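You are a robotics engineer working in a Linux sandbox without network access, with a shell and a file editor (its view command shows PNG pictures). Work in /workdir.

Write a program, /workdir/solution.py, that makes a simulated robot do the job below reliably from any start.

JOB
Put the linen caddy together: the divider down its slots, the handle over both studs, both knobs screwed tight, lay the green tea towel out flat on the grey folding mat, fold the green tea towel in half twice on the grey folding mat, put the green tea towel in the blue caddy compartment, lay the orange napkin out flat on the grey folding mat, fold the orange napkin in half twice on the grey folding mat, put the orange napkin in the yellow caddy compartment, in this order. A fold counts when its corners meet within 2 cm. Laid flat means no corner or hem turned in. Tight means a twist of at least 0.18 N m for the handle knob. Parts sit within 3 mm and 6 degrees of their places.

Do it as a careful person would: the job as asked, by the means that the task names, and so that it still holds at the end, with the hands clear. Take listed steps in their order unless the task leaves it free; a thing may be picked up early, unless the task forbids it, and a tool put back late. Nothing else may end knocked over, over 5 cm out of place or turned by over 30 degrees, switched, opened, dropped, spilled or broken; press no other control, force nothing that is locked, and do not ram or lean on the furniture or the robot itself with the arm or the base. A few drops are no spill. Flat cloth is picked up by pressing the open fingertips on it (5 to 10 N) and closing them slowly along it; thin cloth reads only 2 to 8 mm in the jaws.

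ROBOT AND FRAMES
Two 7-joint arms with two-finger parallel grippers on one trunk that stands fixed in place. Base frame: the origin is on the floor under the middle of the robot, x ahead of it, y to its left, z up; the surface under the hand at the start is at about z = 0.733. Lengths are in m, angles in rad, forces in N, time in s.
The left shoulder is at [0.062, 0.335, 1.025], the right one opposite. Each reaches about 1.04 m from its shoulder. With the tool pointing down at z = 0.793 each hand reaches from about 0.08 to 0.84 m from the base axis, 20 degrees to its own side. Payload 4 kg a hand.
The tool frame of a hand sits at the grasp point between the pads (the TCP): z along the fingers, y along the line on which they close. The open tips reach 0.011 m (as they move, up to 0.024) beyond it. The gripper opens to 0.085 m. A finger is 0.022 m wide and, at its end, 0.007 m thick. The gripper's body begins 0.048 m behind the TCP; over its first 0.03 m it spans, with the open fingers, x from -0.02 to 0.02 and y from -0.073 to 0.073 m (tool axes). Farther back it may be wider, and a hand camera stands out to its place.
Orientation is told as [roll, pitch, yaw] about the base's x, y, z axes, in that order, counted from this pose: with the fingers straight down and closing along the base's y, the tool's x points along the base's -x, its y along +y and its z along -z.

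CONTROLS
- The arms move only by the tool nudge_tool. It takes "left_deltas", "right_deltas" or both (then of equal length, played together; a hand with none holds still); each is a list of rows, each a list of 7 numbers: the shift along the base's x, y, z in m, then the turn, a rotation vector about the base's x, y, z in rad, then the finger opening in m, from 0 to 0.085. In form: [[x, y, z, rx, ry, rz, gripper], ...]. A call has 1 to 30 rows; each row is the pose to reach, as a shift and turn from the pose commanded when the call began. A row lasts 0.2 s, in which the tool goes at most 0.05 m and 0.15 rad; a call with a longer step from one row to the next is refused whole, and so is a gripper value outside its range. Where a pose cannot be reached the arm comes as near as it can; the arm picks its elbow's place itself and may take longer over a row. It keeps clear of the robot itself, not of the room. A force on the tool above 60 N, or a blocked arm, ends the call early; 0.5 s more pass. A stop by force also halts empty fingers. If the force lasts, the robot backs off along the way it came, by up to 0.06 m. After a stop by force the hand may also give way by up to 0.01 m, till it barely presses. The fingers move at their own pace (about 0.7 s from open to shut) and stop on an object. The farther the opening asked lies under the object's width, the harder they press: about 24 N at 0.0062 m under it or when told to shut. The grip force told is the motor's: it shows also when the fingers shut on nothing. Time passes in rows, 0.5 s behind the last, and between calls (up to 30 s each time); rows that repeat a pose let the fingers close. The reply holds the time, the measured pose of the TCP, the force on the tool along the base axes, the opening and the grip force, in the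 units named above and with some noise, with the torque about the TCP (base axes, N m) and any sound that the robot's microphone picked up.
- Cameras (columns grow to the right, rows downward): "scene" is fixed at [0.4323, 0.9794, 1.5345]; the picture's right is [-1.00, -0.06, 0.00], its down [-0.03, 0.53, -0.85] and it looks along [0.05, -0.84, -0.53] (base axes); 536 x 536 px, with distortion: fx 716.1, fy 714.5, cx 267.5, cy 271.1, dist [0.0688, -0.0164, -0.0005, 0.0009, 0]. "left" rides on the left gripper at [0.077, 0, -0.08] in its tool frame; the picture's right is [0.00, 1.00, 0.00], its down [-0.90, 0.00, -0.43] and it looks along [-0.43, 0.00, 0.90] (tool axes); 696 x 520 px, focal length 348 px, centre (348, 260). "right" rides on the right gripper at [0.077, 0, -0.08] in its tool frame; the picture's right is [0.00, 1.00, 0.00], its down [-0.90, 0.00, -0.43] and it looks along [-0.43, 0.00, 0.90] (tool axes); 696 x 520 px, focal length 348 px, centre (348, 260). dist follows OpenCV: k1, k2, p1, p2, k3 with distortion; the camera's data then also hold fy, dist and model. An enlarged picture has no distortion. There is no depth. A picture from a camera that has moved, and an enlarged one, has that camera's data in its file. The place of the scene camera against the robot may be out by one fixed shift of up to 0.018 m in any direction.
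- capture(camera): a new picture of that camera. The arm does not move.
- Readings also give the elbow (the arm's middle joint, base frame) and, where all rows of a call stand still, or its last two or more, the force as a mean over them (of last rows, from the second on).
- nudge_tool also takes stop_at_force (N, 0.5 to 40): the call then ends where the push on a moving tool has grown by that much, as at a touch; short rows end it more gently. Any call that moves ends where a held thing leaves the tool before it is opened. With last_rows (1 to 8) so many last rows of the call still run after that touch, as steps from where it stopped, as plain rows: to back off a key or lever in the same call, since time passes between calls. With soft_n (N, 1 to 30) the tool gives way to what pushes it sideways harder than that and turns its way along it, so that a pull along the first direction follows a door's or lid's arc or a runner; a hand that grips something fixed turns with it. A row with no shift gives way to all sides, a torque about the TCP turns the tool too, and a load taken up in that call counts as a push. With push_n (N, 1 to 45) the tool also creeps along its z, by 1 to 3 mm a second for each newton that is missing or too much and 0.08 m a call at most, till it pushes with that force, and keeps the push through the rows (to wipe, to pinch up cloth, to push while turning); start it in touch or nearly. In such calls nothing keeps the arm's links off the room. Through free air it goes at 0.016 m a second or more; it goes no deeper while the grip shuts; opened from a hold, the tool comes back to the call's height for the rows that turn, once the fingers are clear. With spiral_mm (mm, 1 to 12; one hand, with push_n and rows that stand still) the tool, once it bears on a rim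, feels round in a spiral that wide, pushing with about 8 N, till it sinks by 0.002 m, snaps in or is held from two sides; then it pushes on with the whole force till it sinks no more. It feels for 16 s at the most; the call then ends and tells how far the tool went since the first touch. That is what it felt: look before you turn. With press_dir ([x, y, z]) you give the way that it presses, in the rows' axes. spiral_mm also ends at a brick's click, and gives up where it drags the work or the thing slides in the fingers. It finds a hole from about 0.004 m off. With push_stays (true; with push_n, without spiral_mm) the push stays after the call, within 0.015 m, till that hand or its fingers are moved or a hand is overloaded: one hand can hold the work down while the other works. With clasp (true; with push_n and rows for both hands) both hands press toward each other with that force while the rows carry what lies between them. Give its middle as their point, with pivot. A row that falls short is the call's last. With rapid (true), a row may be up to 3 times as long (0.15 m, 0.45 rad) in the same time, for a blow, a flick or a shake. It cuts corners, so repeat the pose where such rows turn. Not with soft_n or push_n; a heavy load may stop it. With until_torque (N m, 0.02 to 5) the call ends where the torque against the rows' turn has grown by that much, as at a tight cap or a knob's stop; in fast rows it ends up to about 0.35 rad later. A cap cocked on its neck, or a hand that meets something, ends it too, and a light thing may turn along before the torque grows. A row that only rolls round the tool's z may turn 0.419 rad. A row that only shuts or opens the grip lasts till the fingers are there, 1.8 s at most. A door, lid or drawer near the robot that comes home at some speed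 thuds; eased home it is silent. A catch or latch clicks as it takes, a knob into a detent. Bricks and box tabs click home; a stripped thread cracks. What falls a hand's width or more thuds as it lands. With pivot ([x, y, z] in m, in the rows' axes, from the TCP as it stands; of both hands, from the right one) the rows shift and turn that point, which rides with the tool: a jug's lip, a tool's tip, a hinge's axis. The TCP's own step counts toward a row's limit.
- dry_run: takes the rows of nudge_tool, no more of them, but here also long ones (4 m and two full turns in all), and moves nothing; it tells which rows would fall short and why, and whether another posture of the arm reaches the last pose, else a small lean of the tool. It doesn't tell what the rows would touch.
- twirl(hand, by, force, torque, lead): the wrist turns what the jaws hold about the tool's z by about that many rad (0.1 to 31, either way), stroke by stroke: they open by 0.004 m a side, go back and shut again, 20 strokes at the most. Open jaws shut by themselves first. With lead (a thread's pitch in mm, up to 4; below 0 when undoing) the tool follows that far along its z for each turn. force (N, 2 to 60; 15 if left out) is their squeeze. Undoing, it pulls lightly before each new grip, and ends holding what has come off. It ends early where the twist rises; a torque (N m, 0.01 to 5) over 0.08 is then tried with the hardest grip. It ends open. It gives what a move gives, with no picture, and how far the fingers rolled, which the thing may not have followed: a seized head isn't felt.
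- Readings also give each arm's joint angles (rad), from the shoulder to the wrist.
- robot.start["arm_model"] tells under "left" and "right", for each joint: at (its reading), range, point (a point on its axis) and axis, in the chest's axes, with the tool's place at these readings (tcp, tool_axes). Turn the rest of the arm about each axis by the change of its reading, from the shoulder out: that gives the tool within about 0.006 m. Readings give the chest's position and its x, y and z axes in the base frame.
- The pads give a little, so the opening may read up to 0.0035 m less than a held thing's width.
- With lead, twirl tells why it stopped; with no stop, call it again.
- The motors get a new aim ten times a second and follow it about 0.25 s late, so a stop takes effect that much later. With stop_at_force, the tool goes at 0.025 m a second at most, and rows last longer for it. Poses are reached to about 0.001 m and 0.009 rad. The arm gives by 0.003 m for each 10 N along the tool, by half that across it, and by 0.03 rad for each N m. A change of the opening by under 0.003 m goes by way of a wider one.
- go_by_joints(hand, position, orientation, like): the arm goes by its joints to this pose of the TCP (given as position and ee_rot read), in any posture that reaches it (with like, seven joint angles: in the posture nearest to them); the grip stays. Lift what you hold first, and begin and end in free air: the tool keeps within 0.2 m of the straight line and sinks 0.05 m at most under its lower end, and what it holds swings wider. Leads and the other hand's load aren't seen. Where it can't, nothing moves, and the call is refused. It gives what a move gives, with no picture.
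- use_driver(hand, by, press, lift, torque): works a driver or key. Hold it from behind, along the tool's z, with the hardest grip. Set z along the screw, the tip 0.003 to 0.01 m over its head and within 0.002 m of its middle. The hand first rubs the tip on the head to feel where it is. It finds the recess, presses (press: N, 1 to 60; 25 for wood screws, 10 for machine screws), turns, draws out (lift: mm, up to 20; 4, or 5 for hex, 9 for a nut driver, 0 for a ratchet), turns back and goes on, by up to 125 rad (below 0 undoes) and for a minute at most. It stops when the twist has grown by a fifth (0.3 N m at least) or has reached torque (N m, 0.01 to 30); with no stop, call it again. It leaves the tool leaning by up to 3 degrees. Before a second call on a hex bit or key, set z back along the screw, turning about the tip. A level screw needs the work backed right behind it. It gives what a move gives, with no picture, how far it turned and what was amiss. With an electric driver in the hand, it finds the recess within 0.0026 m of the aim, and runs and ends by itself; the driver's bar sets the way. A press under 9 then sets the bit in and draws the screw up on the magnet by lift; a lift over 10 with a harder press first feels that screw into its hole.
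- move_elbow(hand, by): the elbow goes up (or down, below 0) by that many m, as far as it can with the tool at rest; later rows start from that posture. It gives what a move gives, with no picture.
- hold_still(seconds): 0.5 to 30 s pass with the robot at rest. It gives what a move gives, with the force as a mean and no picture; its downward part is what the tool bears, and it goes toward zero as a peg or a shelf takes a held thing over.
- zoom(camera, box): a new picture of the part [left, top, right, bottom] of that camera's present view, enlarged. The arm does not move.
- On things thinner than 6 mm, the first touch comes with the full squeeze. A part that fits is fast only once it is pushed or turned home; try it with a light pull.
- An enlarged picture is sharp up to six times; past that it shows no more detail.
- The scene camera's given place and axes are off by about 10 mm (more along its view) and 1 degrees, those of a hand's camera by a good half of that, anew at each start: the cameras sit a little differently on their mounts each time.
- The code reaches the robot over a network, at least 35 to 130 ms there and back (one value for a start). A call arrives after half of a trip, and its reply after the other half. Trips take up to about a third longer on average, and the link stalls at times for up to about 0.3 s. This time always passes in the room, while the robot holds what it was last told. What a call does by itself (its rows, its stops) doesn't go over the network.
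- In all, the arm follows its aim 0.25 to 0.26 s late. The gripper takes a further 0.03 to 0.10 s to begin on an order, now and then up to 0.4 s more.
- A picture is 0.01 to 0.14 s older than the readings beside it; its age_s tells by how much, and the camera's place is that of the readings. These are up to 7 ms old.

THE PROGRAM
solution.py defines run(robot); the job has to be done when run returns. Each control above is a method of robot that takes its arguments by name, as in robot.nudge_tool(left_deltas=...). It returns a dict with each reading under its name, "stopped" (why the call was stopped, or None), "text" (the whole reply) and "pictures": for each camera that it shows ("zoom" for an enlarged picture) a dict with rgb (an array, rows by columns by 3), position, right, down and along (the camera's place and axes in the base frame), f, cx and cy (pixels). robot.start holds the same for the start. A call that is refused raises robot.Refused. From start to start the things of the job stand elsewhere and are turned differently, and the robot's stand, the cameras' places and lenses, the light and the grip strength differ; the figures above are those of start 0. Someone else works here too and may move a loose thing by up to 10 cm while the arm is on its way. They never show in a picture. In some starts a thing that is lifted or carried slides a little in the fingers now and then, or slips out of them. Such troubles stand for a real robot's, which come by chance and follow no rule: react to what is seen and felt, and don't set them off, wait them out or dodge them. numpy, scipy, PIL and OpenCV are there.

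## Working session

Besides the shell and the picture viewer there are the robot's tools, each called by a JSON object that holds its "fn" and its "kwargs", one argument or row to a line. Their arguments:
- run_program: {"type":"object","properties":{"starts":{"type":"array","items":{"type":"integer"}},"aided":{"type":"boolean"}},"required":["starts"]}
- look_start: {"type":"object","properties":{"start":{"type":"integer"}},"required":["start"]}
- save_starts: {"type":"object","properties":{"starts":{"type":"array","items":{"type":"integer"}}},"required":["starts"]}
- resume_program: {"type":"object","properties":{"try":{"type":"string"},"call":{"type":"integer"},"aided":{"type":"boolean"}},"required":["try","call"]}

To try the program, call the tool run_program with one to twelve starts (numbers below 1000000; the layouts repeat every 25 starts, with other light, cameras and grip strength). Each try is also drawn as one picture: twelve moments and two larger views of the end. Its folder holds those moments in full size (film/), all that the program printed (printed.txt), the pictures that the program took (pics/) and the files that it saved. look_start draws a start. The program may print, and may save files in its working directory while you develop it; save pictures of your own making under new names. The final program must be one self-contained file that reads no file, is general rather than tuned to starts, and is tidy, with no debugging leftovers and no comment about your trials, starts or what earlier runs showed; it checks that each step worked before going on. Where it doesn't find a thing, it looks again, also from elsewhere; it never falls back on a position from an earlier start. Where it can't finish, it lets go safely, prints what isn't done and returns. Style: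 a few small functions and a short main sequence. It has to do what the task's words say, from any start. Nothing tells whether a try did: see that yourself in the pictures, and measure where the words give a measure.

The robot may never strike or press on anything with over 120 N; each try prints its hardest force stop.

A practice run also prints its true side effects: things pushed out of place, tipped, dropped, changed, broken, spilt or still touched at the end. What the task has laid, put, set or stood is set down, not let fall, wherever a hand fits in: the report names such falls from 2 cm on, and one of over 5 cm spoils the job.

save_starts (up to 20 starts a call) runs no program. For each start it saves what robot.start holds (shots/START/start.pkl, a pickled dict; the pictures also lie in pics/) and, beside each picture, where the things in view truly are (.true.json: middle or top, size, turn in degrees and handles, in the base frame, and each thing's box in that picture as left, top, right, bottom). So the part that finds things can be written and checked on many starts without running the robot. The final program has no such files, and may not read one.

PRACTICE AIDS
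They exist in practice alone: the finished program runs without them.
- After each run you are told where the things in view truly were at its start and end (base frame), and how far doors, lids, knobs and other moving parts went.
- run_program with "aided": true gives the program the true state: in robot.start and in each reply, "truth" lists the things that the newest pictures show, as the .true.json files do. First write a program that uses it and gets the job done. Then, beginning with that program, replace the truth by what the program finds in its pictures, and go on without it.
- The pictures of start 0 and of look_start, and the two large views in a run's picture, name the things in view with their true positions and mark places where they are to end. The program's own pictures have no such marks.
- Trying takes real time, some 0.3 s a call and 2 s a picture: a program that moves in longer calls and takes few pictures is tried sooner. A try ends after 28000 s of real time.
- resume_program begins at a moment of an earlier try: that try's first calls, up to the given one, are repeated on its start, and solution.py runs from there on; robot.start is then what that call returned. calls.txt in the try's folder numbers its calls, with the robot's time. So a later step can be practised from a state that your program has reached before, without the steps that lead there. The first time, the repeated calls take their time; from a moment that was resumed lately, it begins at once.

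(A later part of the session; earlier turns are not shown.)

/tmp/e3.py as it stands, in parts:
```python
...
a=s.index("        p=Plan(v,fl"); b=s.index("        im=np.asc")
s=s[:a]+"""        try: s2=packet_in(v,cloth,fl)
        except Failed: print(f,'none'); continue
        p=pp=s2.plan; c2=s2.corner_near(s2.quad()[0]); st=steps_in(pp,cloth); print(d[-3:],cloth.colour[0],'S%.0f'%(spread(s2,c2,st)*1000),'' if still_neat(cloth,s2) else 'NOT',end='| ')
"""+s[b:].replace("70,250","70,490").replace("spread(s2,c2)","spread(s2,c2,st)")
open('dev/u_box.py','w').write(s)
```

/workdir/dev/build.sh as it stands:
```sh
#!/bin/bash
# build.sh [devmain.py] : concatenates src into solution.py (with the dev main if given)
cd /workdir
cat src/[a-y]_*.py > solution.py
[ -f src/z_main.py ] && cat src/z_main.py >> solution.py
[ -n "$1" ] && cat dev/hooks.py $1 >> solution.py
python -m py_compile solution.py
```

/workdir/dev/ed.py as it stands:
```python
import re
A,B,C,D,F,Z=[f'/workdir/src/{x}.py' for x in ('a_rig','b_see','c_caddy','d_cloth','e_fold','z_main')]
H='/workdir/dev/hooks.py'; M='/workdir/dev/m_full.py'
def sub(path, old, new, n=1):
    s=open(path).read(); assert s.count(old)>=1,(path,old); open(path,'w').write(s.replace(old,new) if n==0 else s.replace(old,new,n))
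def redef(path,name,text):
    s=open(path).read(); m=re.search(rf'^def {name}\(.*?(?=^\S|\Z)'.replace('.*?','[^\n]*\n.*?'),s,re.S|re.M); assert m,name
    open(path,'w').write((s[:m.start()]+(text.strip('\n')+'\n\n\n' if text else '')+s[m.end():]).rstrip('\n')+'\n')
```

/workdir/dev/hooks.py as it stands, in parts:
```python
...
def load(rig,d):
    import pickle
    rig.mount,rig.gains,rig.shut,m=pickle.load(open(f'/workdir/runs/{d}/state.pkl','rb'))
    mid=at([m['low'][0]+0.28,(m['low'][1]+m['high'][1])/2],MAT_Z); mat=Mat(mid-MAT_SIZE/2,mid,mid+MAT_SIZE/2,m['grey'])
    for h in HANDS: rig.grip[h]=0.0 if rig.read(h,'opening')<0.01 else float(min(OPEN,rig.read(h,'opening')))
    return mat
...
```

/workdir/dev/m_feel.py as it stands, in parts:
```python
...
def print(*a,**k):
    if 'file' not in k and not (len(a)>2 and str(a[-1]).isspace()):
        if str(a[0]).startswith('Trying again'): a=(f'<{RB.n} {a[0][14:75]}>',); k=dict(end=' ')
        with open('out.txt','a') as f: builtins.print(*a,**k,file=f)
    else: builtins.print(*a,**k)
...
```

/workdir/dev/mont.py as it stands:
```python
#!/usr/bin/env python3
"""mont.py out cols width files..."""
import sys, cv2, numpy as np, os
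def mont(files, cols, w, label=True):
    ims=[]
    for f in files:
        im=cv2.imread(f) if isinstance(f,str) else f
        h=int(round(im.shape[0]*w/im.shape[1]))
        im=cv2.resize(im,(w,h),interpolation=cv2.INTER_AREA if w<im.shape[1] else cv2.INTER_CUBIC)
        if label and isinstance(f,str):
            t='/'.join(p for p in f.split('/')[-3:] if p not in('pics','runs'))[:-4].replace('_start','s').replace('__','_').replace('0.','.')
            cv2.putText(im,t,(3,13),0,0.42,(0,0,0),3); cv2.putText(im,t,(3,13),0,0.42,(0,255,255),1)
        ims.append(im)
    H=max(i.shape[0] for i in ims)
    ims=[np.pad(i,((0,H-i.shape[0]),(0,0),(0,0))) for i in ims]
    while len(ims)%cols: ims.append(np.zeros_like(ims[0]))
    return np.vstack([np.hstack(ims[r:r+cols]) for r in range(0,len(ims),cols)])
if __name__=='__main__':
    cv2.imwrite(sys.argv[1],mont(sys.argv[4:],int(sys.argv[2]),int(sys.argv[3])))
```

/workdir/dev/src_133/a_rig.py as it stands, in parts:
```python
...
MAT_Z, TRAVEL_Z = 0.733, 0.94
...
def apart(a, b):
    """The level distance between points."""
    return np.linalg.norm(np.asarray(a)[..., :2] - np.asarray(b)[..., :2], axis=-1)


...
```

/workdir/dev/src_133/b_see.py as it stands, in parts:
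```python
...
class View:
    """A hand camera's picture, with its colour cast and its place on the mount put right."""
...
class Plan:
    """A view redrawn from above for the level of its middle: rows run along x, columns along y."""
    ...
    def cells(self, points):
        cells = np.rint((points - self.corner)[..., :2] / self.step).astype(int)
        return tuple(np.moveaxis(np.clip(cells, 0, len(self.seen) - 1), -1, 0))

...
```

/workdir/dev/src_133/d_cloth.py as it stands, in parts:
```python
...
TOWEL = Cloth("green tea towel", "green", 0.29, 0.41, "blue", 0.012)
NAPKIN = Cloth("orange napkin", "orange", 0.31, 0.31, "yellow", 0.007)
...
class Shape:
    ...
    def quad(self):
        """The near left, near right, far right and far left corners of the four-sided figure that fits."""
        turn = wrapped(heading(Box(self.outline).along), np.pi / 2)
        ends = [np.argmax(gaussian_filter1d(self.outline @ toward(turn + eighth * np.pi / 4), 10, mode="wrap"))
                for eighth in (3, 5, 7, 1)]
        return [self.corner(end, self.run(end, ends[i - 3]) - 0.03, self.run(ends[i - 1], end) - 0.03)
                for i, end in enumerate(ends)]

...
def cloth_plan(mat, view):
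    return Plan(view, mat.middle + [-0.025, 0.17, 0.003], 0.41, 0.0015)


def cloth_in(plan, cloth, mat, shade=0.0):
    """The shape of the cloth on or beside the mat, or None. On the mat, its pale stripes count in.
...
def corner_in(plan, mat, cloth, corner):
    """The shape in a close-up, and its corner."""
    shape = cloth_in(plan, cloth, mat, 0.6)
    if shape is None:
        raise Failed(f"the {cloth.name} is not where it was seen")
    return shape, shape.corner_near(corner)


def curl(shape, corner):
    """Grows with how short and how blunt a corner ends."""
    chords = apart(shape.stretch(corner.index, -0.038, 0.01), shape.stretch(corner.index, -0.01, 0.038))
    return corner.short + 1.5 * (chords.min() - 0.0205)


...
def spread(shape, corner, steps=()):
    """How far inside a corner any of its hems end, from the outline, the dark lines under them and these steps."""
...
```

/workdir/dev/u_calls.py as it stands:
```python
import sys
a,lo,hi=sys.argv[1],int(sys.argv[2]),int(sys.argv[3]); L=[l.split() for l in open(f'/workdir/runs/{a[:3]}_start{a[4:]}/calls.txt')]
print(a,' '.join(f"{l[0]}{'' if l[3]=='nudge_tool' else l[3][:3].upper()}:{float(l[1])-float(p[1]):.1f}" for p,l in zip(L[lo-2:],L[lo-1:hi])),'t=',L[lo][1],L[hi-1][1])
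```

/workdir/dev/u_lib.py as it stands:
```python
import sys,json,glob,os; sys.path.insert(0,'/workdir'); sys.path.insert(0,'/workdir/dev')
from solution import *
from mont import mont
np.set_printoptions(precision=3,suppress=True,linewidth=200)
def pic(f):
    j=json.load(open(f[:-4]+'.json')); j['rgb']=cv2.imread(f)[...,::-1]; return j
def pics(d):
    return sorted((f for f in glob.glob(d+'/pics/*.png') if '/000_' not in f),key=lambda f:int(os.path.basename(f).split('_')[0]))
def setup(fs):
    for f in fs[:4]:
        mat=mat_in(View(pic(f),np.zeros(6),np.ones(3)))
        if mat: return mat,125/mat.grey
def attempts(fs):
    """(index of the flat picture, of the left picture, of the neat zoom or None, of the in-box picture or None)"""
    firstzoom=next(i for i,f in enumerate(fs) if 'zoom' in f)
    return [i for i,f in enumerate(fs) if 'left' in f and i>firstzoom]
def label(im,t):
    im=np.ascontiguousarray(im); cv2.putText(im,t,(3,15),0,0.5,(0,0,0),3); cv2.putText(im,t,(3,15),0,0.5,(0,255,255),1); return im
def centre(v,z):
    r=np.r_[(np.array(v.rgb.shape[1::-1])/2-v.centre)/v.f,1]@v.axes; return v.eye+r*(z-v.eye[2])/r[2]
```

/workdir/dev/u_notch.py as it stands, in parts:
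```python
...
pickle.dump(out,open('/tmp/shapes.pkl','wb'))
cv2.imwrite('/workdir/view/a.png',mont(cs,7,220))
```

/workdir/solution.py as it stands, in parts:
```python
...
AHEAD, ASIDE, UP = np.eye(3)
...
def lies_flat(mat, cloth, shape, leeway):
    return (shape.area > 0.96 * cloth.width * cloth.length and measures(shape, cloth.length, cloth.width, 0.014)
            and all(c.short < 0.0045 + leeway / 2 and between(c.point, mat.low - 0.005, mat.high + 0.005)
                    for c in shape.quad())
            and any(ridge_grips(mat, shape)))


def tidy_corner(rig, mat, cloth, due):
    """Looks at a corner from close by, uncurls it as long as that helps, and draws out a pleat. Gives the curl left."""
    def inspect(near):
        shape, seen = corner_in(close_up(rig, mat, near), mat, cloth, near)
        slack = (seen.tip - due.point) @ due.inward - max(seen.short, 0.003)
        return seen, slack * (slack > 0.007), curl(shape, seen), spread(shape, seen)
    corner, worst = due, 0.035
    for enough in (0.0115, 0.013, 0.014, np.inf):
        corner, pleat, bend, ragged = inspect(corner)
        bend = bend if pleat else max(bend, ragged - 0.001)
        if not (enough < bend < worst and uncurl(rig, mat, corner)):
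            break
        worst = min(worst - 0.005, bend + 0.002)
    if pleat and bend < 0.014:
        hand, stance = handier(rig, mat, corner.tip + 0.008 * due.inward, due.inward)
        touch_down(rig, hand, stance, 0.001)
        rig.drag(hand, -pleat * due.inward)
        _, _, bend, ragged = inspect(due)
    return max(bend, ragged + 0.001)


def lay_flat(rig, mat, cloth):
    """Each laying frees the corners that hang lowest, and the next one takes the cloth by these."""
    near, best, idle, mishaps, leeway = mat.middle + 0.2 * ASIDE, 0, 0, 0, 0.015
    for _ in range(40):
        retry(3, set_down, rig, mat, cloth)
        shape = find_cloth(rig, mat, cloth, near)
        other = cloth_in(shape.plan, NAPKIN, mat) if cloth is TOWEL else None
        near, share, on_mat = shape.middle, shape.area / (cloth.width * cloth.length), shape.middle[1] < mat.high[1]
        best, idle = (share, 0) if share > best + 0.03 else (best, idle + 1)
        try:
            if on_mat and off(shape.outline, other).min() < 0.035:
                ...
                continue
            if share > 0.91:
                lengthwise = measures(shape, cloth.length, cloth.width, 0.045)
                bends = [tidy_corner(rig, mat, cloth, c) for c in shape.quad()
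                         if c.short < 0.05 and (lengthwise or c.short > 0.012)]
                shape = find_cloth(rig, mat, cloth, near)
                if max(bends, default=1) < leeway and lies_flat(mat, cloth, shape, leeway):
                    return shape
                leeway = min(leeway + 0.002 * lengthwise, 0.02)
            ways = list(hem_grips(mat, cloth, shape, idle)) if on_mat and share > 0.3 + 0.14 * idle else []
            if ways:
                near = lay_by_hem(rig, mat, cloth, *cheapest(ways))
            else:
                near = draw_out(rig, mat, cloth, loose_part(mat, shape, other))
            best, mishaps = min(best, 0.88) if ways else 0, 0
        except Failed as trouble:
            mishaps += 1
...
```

View /workdir/view/b.png

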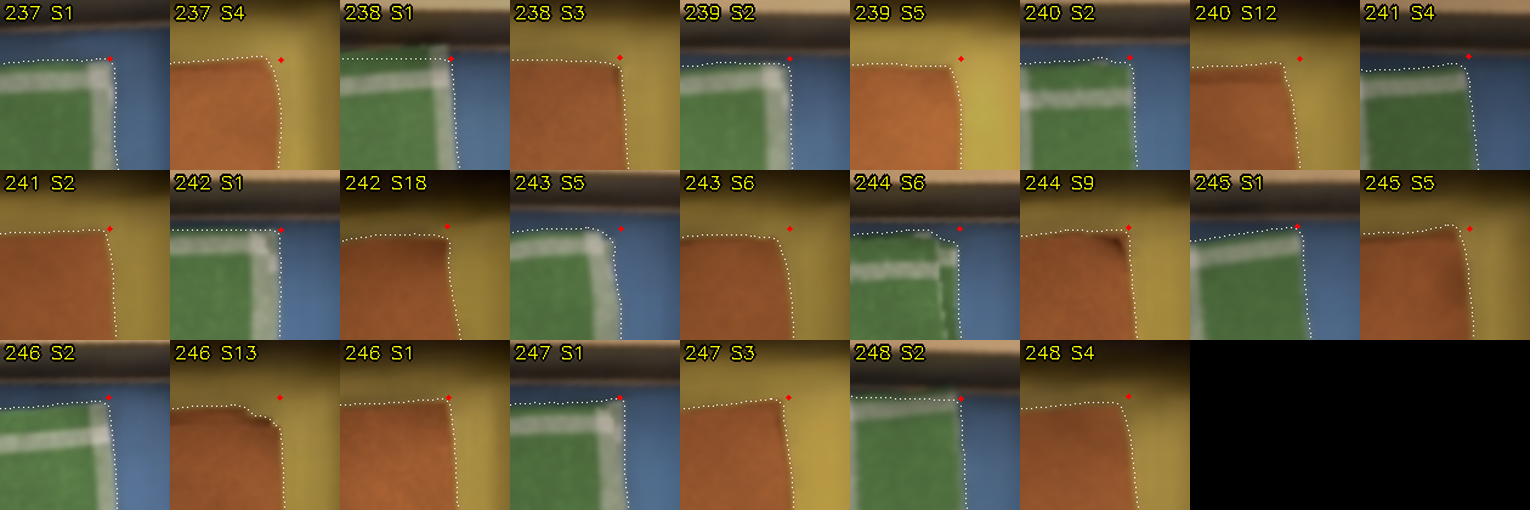

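```bash
cd /workdir/dev; cat > /tmp/fl2.py <<'E'
import sys; sys.path.insert(0,'/workdir/dev')
from u_lib import *
from multiprocessing import Pool
def one(d):
    fs=pics(d); mat,g=setup(fs); V=lambda f:View(pic(f),np.zeros(6),g); res={}
    zs=[i for i,f in enumerate(fs) if 'zoom' in f]
    for gr in np.split(zs,np.flatnonzero(np.diff(zs)>2)+1):
        nxt=fs[gr[-1]+1:gr[-1]+5]
        if len(gr)<4 or not any('left' in f for f in nxt[:3]): continue
        last_view=[f for f in nxt[:['left' in f for f in nxt].index(True)]][-1]
        pl=cloth_plan(mat,V(last_view)); cloth=TOWEL if cloth_in(pl,TOWEL,mat) else NAPKIN
        s=cloth_in(pl,cloth,mat); last={}
        for i in gr:
            v=V(fs[i]); k=int(np.argmin([apart(c.point,centre(v,MAT_Z)) for c in s.quad()])); c=s.quad()[k]
            p=Plan(v,c.point+0.025*c.inward,0.08,0.0005)
            try: s2,c2=corner_in(p,mat,cloth,c)
            except Failed: continue
            last[k]=(curl(s2,c2),spread(s2,c2),p,c2)
        k=max(last,key=lambda k:max(last[k][:2])); p,c2=last[k][2:]; u=np.clip(np.array(p.cells(c2.point+0.022*c2.inward)),60,260)
        z=label(cv2.resize(np.uint8(p.rgb.clip(0,255))[u[0]-60:u[0]+60,u[1]-60:u[1]+60,::-1],(200,200),interpolation=cv2.INTER_CUBIC),f'c{last[k][0]*1000:.0f} s{last[k][1]*1000:.0f}')
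        o=Plan(V(last_view),mat.middle,0.3,0.003)
        res[cloth.colour]=[label(np.uint8(o.rgb.clip(0,255))[:200,:200,::-1],f'{d[-3:]} {s.area/cloth.width/cloth.length:.2f}'),z]
    return sum(res.values(),[])
R=Pool(6).map(one,sorted(glob.glob('/workdir/runs/133_start*')))
print([len(r) for r in R])
cv2.imwrite('/workdir/view/a.png',mont(sum(R,[]),8,200))
E
python3 /tmp/fl2.py
```

```text
[4, 4, 4, 4, 4, 4, 4, 4, 4, 4, 4, 4]
```

View /workdir/view/a.png

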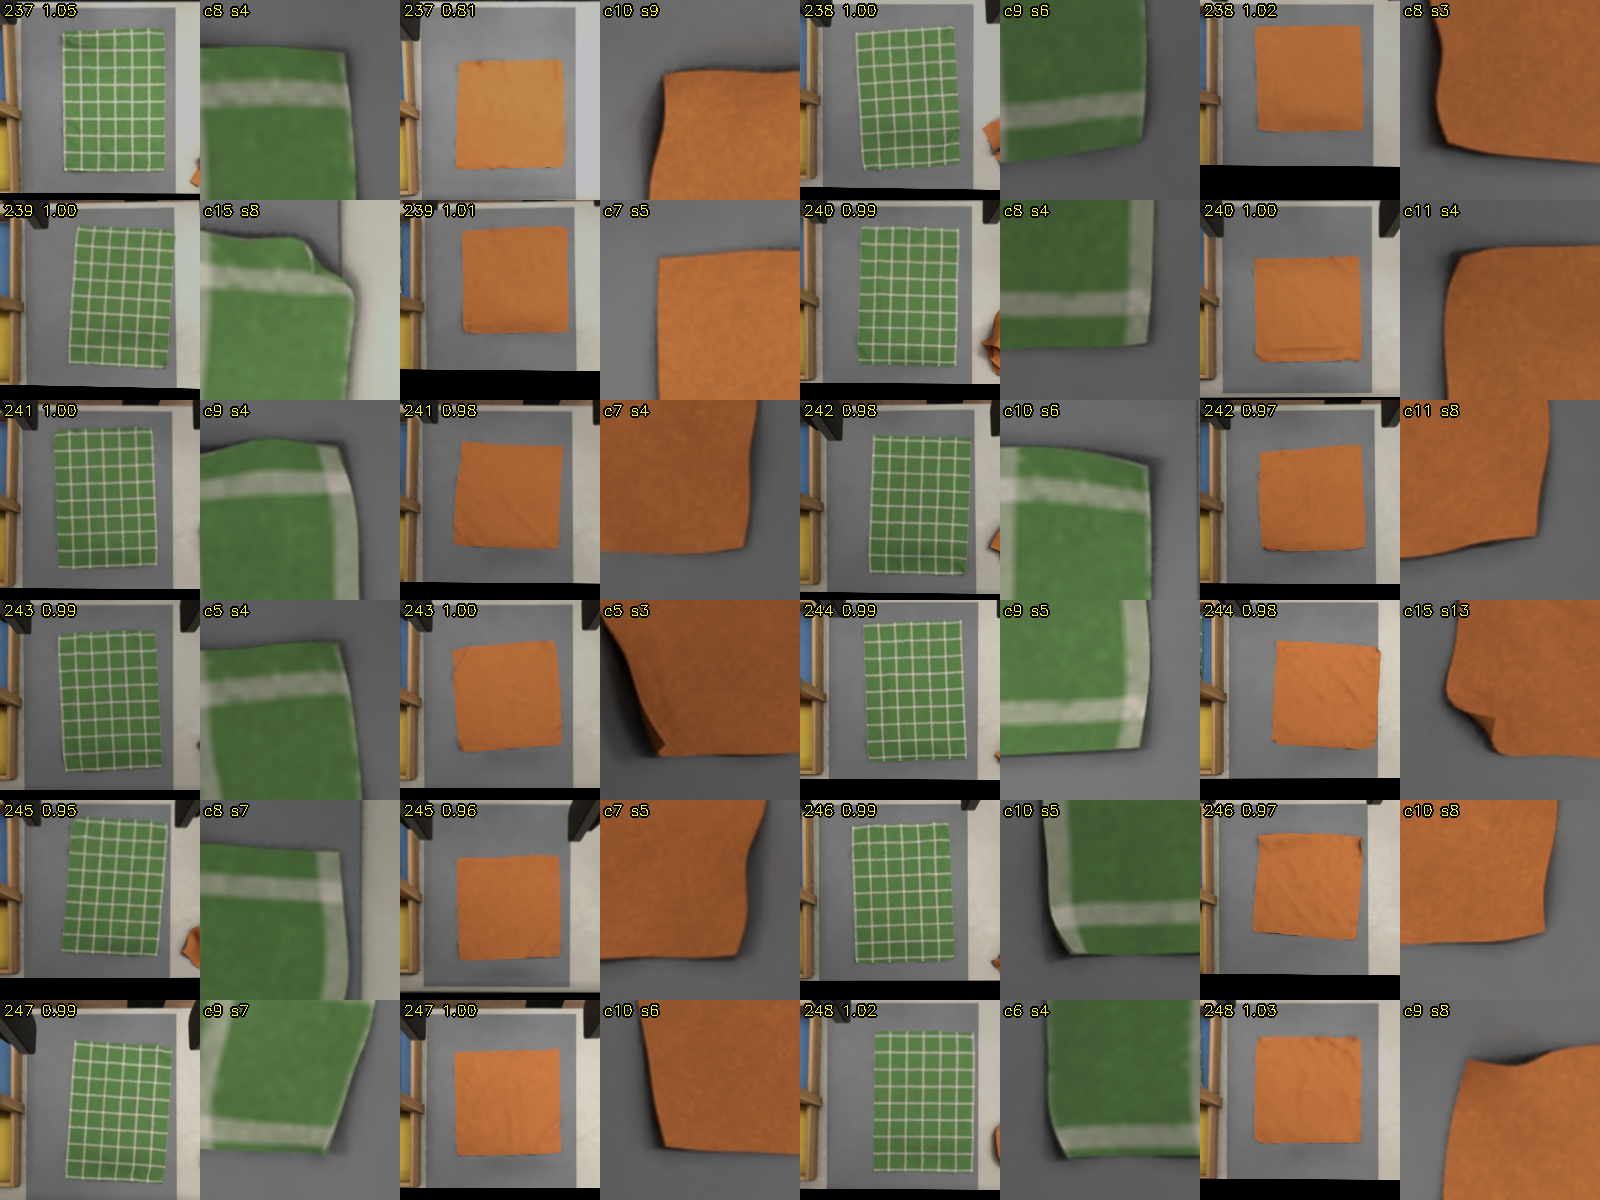

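```bash
cd /workdir; for d in runs/133_start*; do echo -n "${d: -3}:$(tail -1 $d/calls.txt | cut -d' ' -f2):$(date -r $d/pics/000_scene.png +%H%M)-$(date -r $d/calls.txt +%H%M) "; done; echo; nproc; cd dev; cat > /tmp/fl3.py <<'E'
import sys; sys.path.insert(0,'/workdir/dev')
from u_lib import *
from multiprocessing import Pool
def one(d):
    fs=pics(d); mat,g=setup(fs); V=lambda f:View(pic(f),np.zeros(6),g); res=[]
    zs=[i for i,f in enumerate(fs) if 'zoom' in f]
    for gr in np.split(zs,np.flatnonzero(np.diff(zs)>2)+1) if zs else []:
        nxt=fs[gr[-1]+1:gr[-1]+5]
        if len(gr)<4 or not any('left' in f for f in nxt[:3]): continue
        last_view=[f for f in nxt[:['left' in f for f in nxt].index(True)]][-1]
        pl=cloth_plan(mat,V(last_view)); cloth=TOWEL if cloth_in(pl,TOWEL,mat) else NAPKIN
        s=cloth_in(pl,cloth,mat); last={}; Q=s.quad()
        idx={int(np.argmin([apart(c.point,centre(View(dict(json.load(open(fs[i][:-4]+'.json')),rgb=cv2.imread(fs[i])),np.zeros(6),g),MAT_Z)) for c in Q])):i for i in gr}
        for k,i in idx.items():
            c=Q[k]; p=Plan(V(fs[i]),c.point+0.025*c.inward,0.08,0.0005)
            try: s2,c2=corner_in(p,mat,cloth,c)
            except Failed: continue
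            last[k]=(curl(s2,c2),spread(s2,c2)+0.001,p,c2)
        k=max(last,key=lambda k:max(last[k][:2])); p,c2=last[k][2:]; u=np.clip(np.array(p.cells(c2.point+0.016*c2.inward)),45,270)
        res.append((max(last[k][:2]),label(cv2.resize(np.uint8(p.rgb.clip(0,255))[u[0]-45:u[0]+45,u[1]-45:u[1]+45,::-1],(160,160),interpolation=cv2.INTER_CUBIC),f'{d[-3:]} c{last[k][0]*1000:.1f} s{last[k][1]*1000:.0f}')))
    return res
R=sorted(sum(Pool(6).map(one,sorted(glob.glob('/workdir/runs/13[13]_start*')+glob.glob('/workdir/runs/126_start*')),1),[]),key=lambda r:r[0])
print(len(R),np.histogram([r[0]*1000 for r in R],[0,10,11,12,13,14,15,17,30])[0])
cv2.imwrite('/workdir/view/a.png',mont([r[1] for r in R if r[0]>0.0105],10,160))
E
time python3 /tmp/fl3.py
```

```text
237:3559.2:0000-0000 238:3552.1:0000-0000 239:2581.3:0000-0000 240:1934.5:0000-0000 241:3778.1:0000-0000 242:1942.1:0000-0000 243:4638.3:0000-0000 244:3096.8:0000-0000 245:4442.1:0000-0000 246:3403.6:0000-0000 247:1785.0:0000-0000 248:2561.9:0000-0000 
2
110 [59 18 15  5  2  1  4  6]
real	0m37.375s
user	1m11.484s
sys	0m1.033s
```

View /workdir/view/a.png

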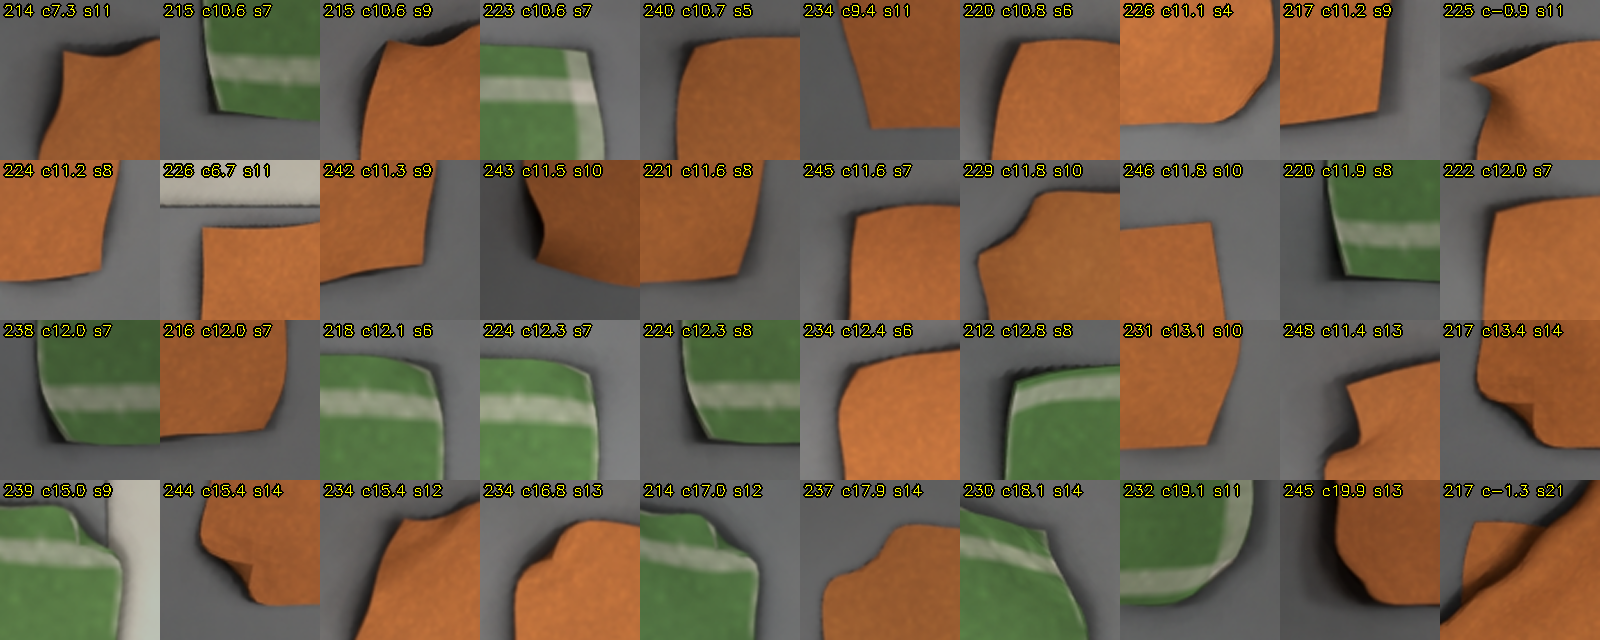

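```bash
cd /workdir/dev; python3 - <<'E'
from ed import *
sub(D,'0.2 * ASIDE, 0, 0, 0, 0.015','0.2 * ASIDE, 0, 0, 0, 0.013')
sub(D,'leeway + 0.002 * lengthwise','leeway + 0.0004 * lengthwise')
sub(D,'c.short < 0.0045 + leeway / 2','c.short < 0.0055 + leeway / 2')
sub(D,'(0.0115, 0.013, 0.014, np.inf)','(0.0115, 0.013, 0.013, np.inf)')
E
cd ..; dev/build.sh; diff dev/solution_133.py solution.py; cp solution.py dev/solution_134.py
```

```text
1296c1296
<             and all(c.short < 0.0045 + leeway / 2 and between(c.point, mat.low - 0.005, mat.high + 0.005)
---
>             and all(c.short < 0.0055 + leeway / 2 and between(c.point, mat.low - 0.005, mat.high + 0.005)
1308c1308
<     for enough in (0.0115, 0.013, 0.014, np.inf):
---
>     for enough in (0.0115, 0.013, 0.013, np.inf):
1324c1324
<     near, best, idle, mishaps, leeway = mat.middle + 0.2 * ASIDE, 0, 0, 0, 0.015
---
>     near, best, idle, mishaps, leeway = mat.middle + 0.2 * ASIDE, 0, 0, 0, 0.013
1343c1343
<                 leeway = min(leeway + 0.002 * lengthwise, 0.02)
---
>                 leeway = min(leeway + 0.0004 * lengthwise, 0.02)
```

{"fn": "run_program", "kwargs": {
  "starts": [249,250,251]
}}

```text
start 249: the program ran to its end; ended at 4078 s after 1834 calls; force stops 0; side effects: none; picture: runs/134_start249/film.png
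truly, at the start (base frame, m): caddy divider middle [0.645, -0.16, 0.761], turned 147.0 degrees; caddy handle middle [0.414, -0.155, 0.741], turned -30.0 degrees; handle knob middle [0.332, -0.352, 0.744], turned -146.0 degrees; handle knob middle [0.492, -0.401, 0.744], turned 118.0 degrees; green tea towel middle [0.388, 0.107, 0.747], its own corners [[0.349, 0.188, 0.731], [0.322, 0.125, 0.734], [0.5, 0.054, 0.731], [0.518, 0.113, 0.731]], 26% lying open; grey folding mat top [0.55, -0.235, 0.733], turned -90.0 degrees; blue caddy compartment top [0.429, -0.595, 0.736], turned -90.0 degrees; orange napkin middle [0.677, 0.109, 0.746], its own corners [[0.714, 0.123, 0.731], [0.763, 0.078, 0.735], [0.672, 0.038, 0.731], [0.609, 0.224, 0.731]], 32% lying open; yellow caddy compartment top [0.672, -0.595, 0.736], turned -90.0 degrees; linen caddy middle [0.54, -0.595, 0.805], turned -90.0 degrees; fountain tower middle [0.49, 0.328, 0.797], turned -90.0 degrees; small tier middle [0.375, 0.343, 0.743], turned -90.0 degrees; fountain auger middle [0.585, 0.348, 0.819], turned -90.0 degrees
truly, at the end (base frame, m): caddy divider middle [0.561, -0.595, 0.764], turned 90.0 degrees; caddy handle middle [0.561, -0.594, 0.858], turned -90.0 degrees; handle knob middle [0.56, -0.477, 0.877], turned -104.0 degrees; handle knob middle [0.561, -0.711, 0.877], turned 175.0 degrees; green tea towel middle [0.422, -0.622, 0.74], its own corners [[0.322, -0.555, 0.741], [0.32, -0.554, 0.744], [0.32, -0.559, 0.747], [0.32, -0.557, 0.737]], 25% lying open; grey folding mat top [0.55, -0.235, 0.733], turned -90.0 degrees; blue caddy compartment top [0.429, -0.595, 0.736], turned -90.0 degrees; orange napkin middle [0.686, -0.608, 0.74], its own corners [[0.615, -0.536, 0.739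], [0.617, -0.544, 0.737], [0.612, -0.531, 0.737], [0.613, -0.53, 0.737]], 25% lying open; yellow caddy compartment top [0.672, -0.593, 0.736], turned -90.0 degrees; linen caddy middle [0.541, -0.594, 0.805], turned -90.0 degrees
Trying again: the corners of the orange napkin do not meet.
Trying again: the cloth does not come taut between the hands.
Trying again: the corners of the orange napkin do not meet.
Trying again: the corners of the orange napkin do not meet.
Trying again: the corners of the orange napkin do not meet.
Trying again: a move was cut short (stopped in row 11 (right hand): the held thing left the tool; the commanded pose is now the measured one).
The caddy is put together, with the tea towel and the napkin folded in it.

start 250: the program ran to its end; ended at 2438 s after 1031 calls; force stops 0; side effects: none; picture: runs/134_start250/film.png
truly, at the start (base frame, m): caddy divider middle [0.62, -0.285, 0.761], turned -97.0 degrees; caddy handle middle [0.44, -0.12, 0.741], turned 177.0 degrees; handle knob middle [0.746, -0.272, 0.744], turned -176.0 degrees; handle knob middle [0.509, -0.248, 0.744], turned 71.0 degrees; green tea towel middle [0.402, 0.168, 0.746], its own corners [[0.376, 0.258, 0.731], [0.34, 0.185, 0.733], [0.513, 0.074, 0.731], [0.547, 0.149, 0.732]], 29% lying open; grey folding mat top [0.55, -0.185, 0.733], turned -90.0 degrees; blue caddy compartment top [0.429, -0.545, 0.736], turned -90.0 degrees; orange napkin middle [0.663, 0.147, 0.747], its own corners [[0.707, 0.174, 0.731], [0.751, 0.106, 0.731], [0.601, 0.043, 0.731], [0.611, 0.263, 0.731]], 33% lying open; yellow caddy compartment top [0.672, -0.545, 0.736], turned -90.0 degrees; linen caddy middle [0.54, -0.545, 0.805], turned -90.0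 degrees; fountain tower middle [0.49, 0.378, 0.797], turned -90.0 degrees; fountain auger middle [0.585, 0.398, 0.819], turned -90.0 degrees; small tier middle [0.375, 0.393, 0.743], turned -90.0 degrees
truly, at the end (base frame, m): caddy divider middle [0.558, -0.559, 0.764], turned -91.0 degrees; caddy handle middle [0.556, -0.56, 0.858], turned 89.0 degrees; handle knob middle [0.558, -0.443, 0.877], turned -137.0 degrees; handle knob middle [0.556, -0.677, 0.877], turned 110.0 degrees; green tea towel middle [0.419, -0.572, 0.74], its own corners [[0.315, -0.507, 0.739], [0.314, -0.512, 0.738], [0.314, -0.513, 0.737], [0.316, -0.51, 0.741]], 26% lying open; grey folding mat top [0.55, -0.185, 0.733], turned -90.0 degrees; blue caddy compartment top [0.426, -0.559, 0.736], turned -91.0 degrees; orange napkin middle [0.687, -0.574, 0.739], its own corners [[0.607, -0.507, 0.738], [0.604, -0.509, 0.737], [0.605, -0.507, 0.737], [0.608, -0.51, 0.742]], 26% lying open; yellow caddy compartment top [0.669, -0.561, 0.736], turned -91.0 degrees; linen caddy middle [0.537, -0.56, 0.805], turned -91.0 degrees
Trying again: the corners of the orange napkin do not meet.
Trying again: a move was cut short (stopped in row 16 (right hand): the held thing left the tool; the commanded pose is now the measured one).
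The caddy is put together, with the tea towel and the napkin folded in it.

start 251: the program ran to its end; ended at 864 s after 282 calls; force stops 0; side effects: green towel on the floor; picture: runs/134_start251/film.png
truly, at the start (base frame, m): caddy divider middle [0.493, -0.099, 0.761], turned -91.0 degrees; caddy handle middle [0.757, -0.306, 0.741], turned -20.0 degrees; handle knob middle [0.567, -0.368, 0.744], turned -116.0 degrees; handle knob middle [0.688, -0.186, 0.744], turned 131.0 degrees; green tea towel middle [0.49, 0.17, 0.748], its own corners [[0.483, 0.249, 0.731], [0.437, 0.199, 0.742], [0.561, 0.04, 0.734], [0.613, 0.138, 0.731]], 28% lying open; grey folding mat top [0.65, -0.185, 0.733], turned -90.0 degrees; blue caddy compartment top [0.529, -0.545, 0.736], turned -90.0 degrees; orange napkin middle [0.811, 0.152, 0.746], its own corners [[0.842, 0.184, 0.731], [0.9, 0.121, 0.731], [0.824, 0.076, 0.731], [0.718, 0.269, 0.731]], 35% lying open; yellow caddy compartment top [0.772, -0.545, 0.736], turned -90.0 degrees; fountain tower middle [0.59, 0.378, 0.797], turned -90.0 degrees; fountain auger middle [0.685, 0.398, 0.819], turned -90.0 degrees; small tier middle [0.475, 0.393, 0.743], turned -90.0 degrees; linen caddy middle [0.64, -0.545, 0.805], turned -90.0 degrees; peg stand middle [0.685, 0.398, 0.741], turned -90.0 degrees; medium tier middle [0.575, 0.483, 0.743], turned -90.0 degrees
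truly, at the end (base frame, m): caddy divider middle [0.663, -0.541, 0.764], turned -90.0 degrees; caddy handle middle [0.663, -0.541, 0.858], turned -90.0 degrees; handle knob middle [0.663, -0.424, 0.877], turned -74.0 degrees; handle knob middle [0.663, -0.658, 0.877], turned 172.0 degrees; grey folding mat top [0.65, -0.185, 0.733], turned -90.0 degrees; blue caddy compartment top [0.531, -0.54, 0.736], turned -90.0 degrees; orange napkin middle [0.811, 0.152, 0.746], its own corners [[0.842, 0.184, 0.731], [0.9, 0.121, 0.731], [0.824, 0.076, 0.731], [0.718, 0.269, 0.731]], 35% lying open; yellow caddy compartment top [0.774, -0.541, 0.736], turned -90.0 degrees; linen caddy middle [0.643, -0.54, 0.805], turned -90.0 degrees
Trying again: a move was cut short (stopped in row 14 (right hand): the held thing left the tool; the commanded pose is now the measured one).
Trying again: the green tea towel is nowhere to be seen.
Trying again: the green tea towel is nowhere to be seen.
Trying again: the green tea towel is nowhere to be seen.
Trying again: the green tea towel is nowhere to be seen.
Trying again: the green tea towel is nowhere to be seen.
Trying again: the green tea towel is nowhere to be seen.
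Trying again: the green tea towel is nowhere to be seen.
Trying again: the green tea towel is nowhere to be seen.
Not done: the green tea towel, the orange napkin; the green tea towel is nowhere to be seen.
```

```bash
cd /workdir/dev; cmp ../solution.py solution_134.py && echo same; sed 's/133_start\*/134_start2[45][90]/' /tmp/fl2.py > /tmp/fl4.py; timeout 25 python3 /tmp/fl4.py; python3 u_calls.py 131_251 195 210
```

```text
same
[4, 4]Traceback (most recent call last):
  File "/workdir/dev/u_calls.py", line 2, in <module>
    a,lo,hi=sys.argv[1],int(sys.argv[2]),int(sys.argv[3]); L=[l.split() for l in open(f'/workdir/runs/{a[:3]}_start{a[4:]}/calls.txt')]
                                                                                 ~~~~^^^^^^^^^^^^^^^^^^^^^^^^^^^^^^^^^^^^^^^^^^^^^^^^^
FileNotFoundError: [Errno 2] No such file or directory: '/workdir/runs/131_start251/calls.txt'
```

View /workdir/view/a.png

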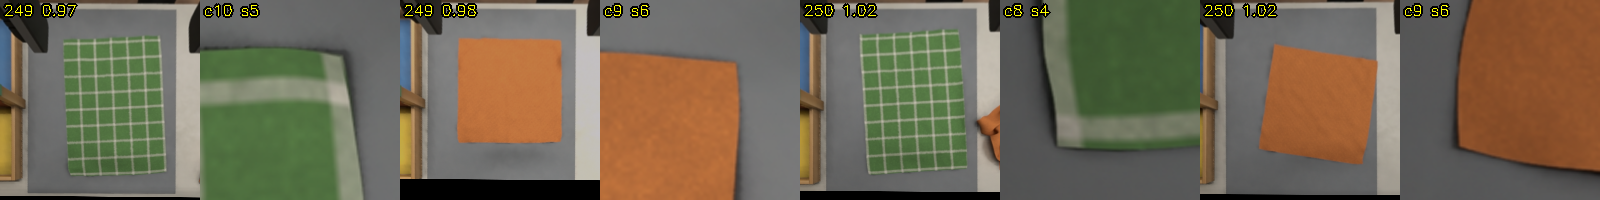

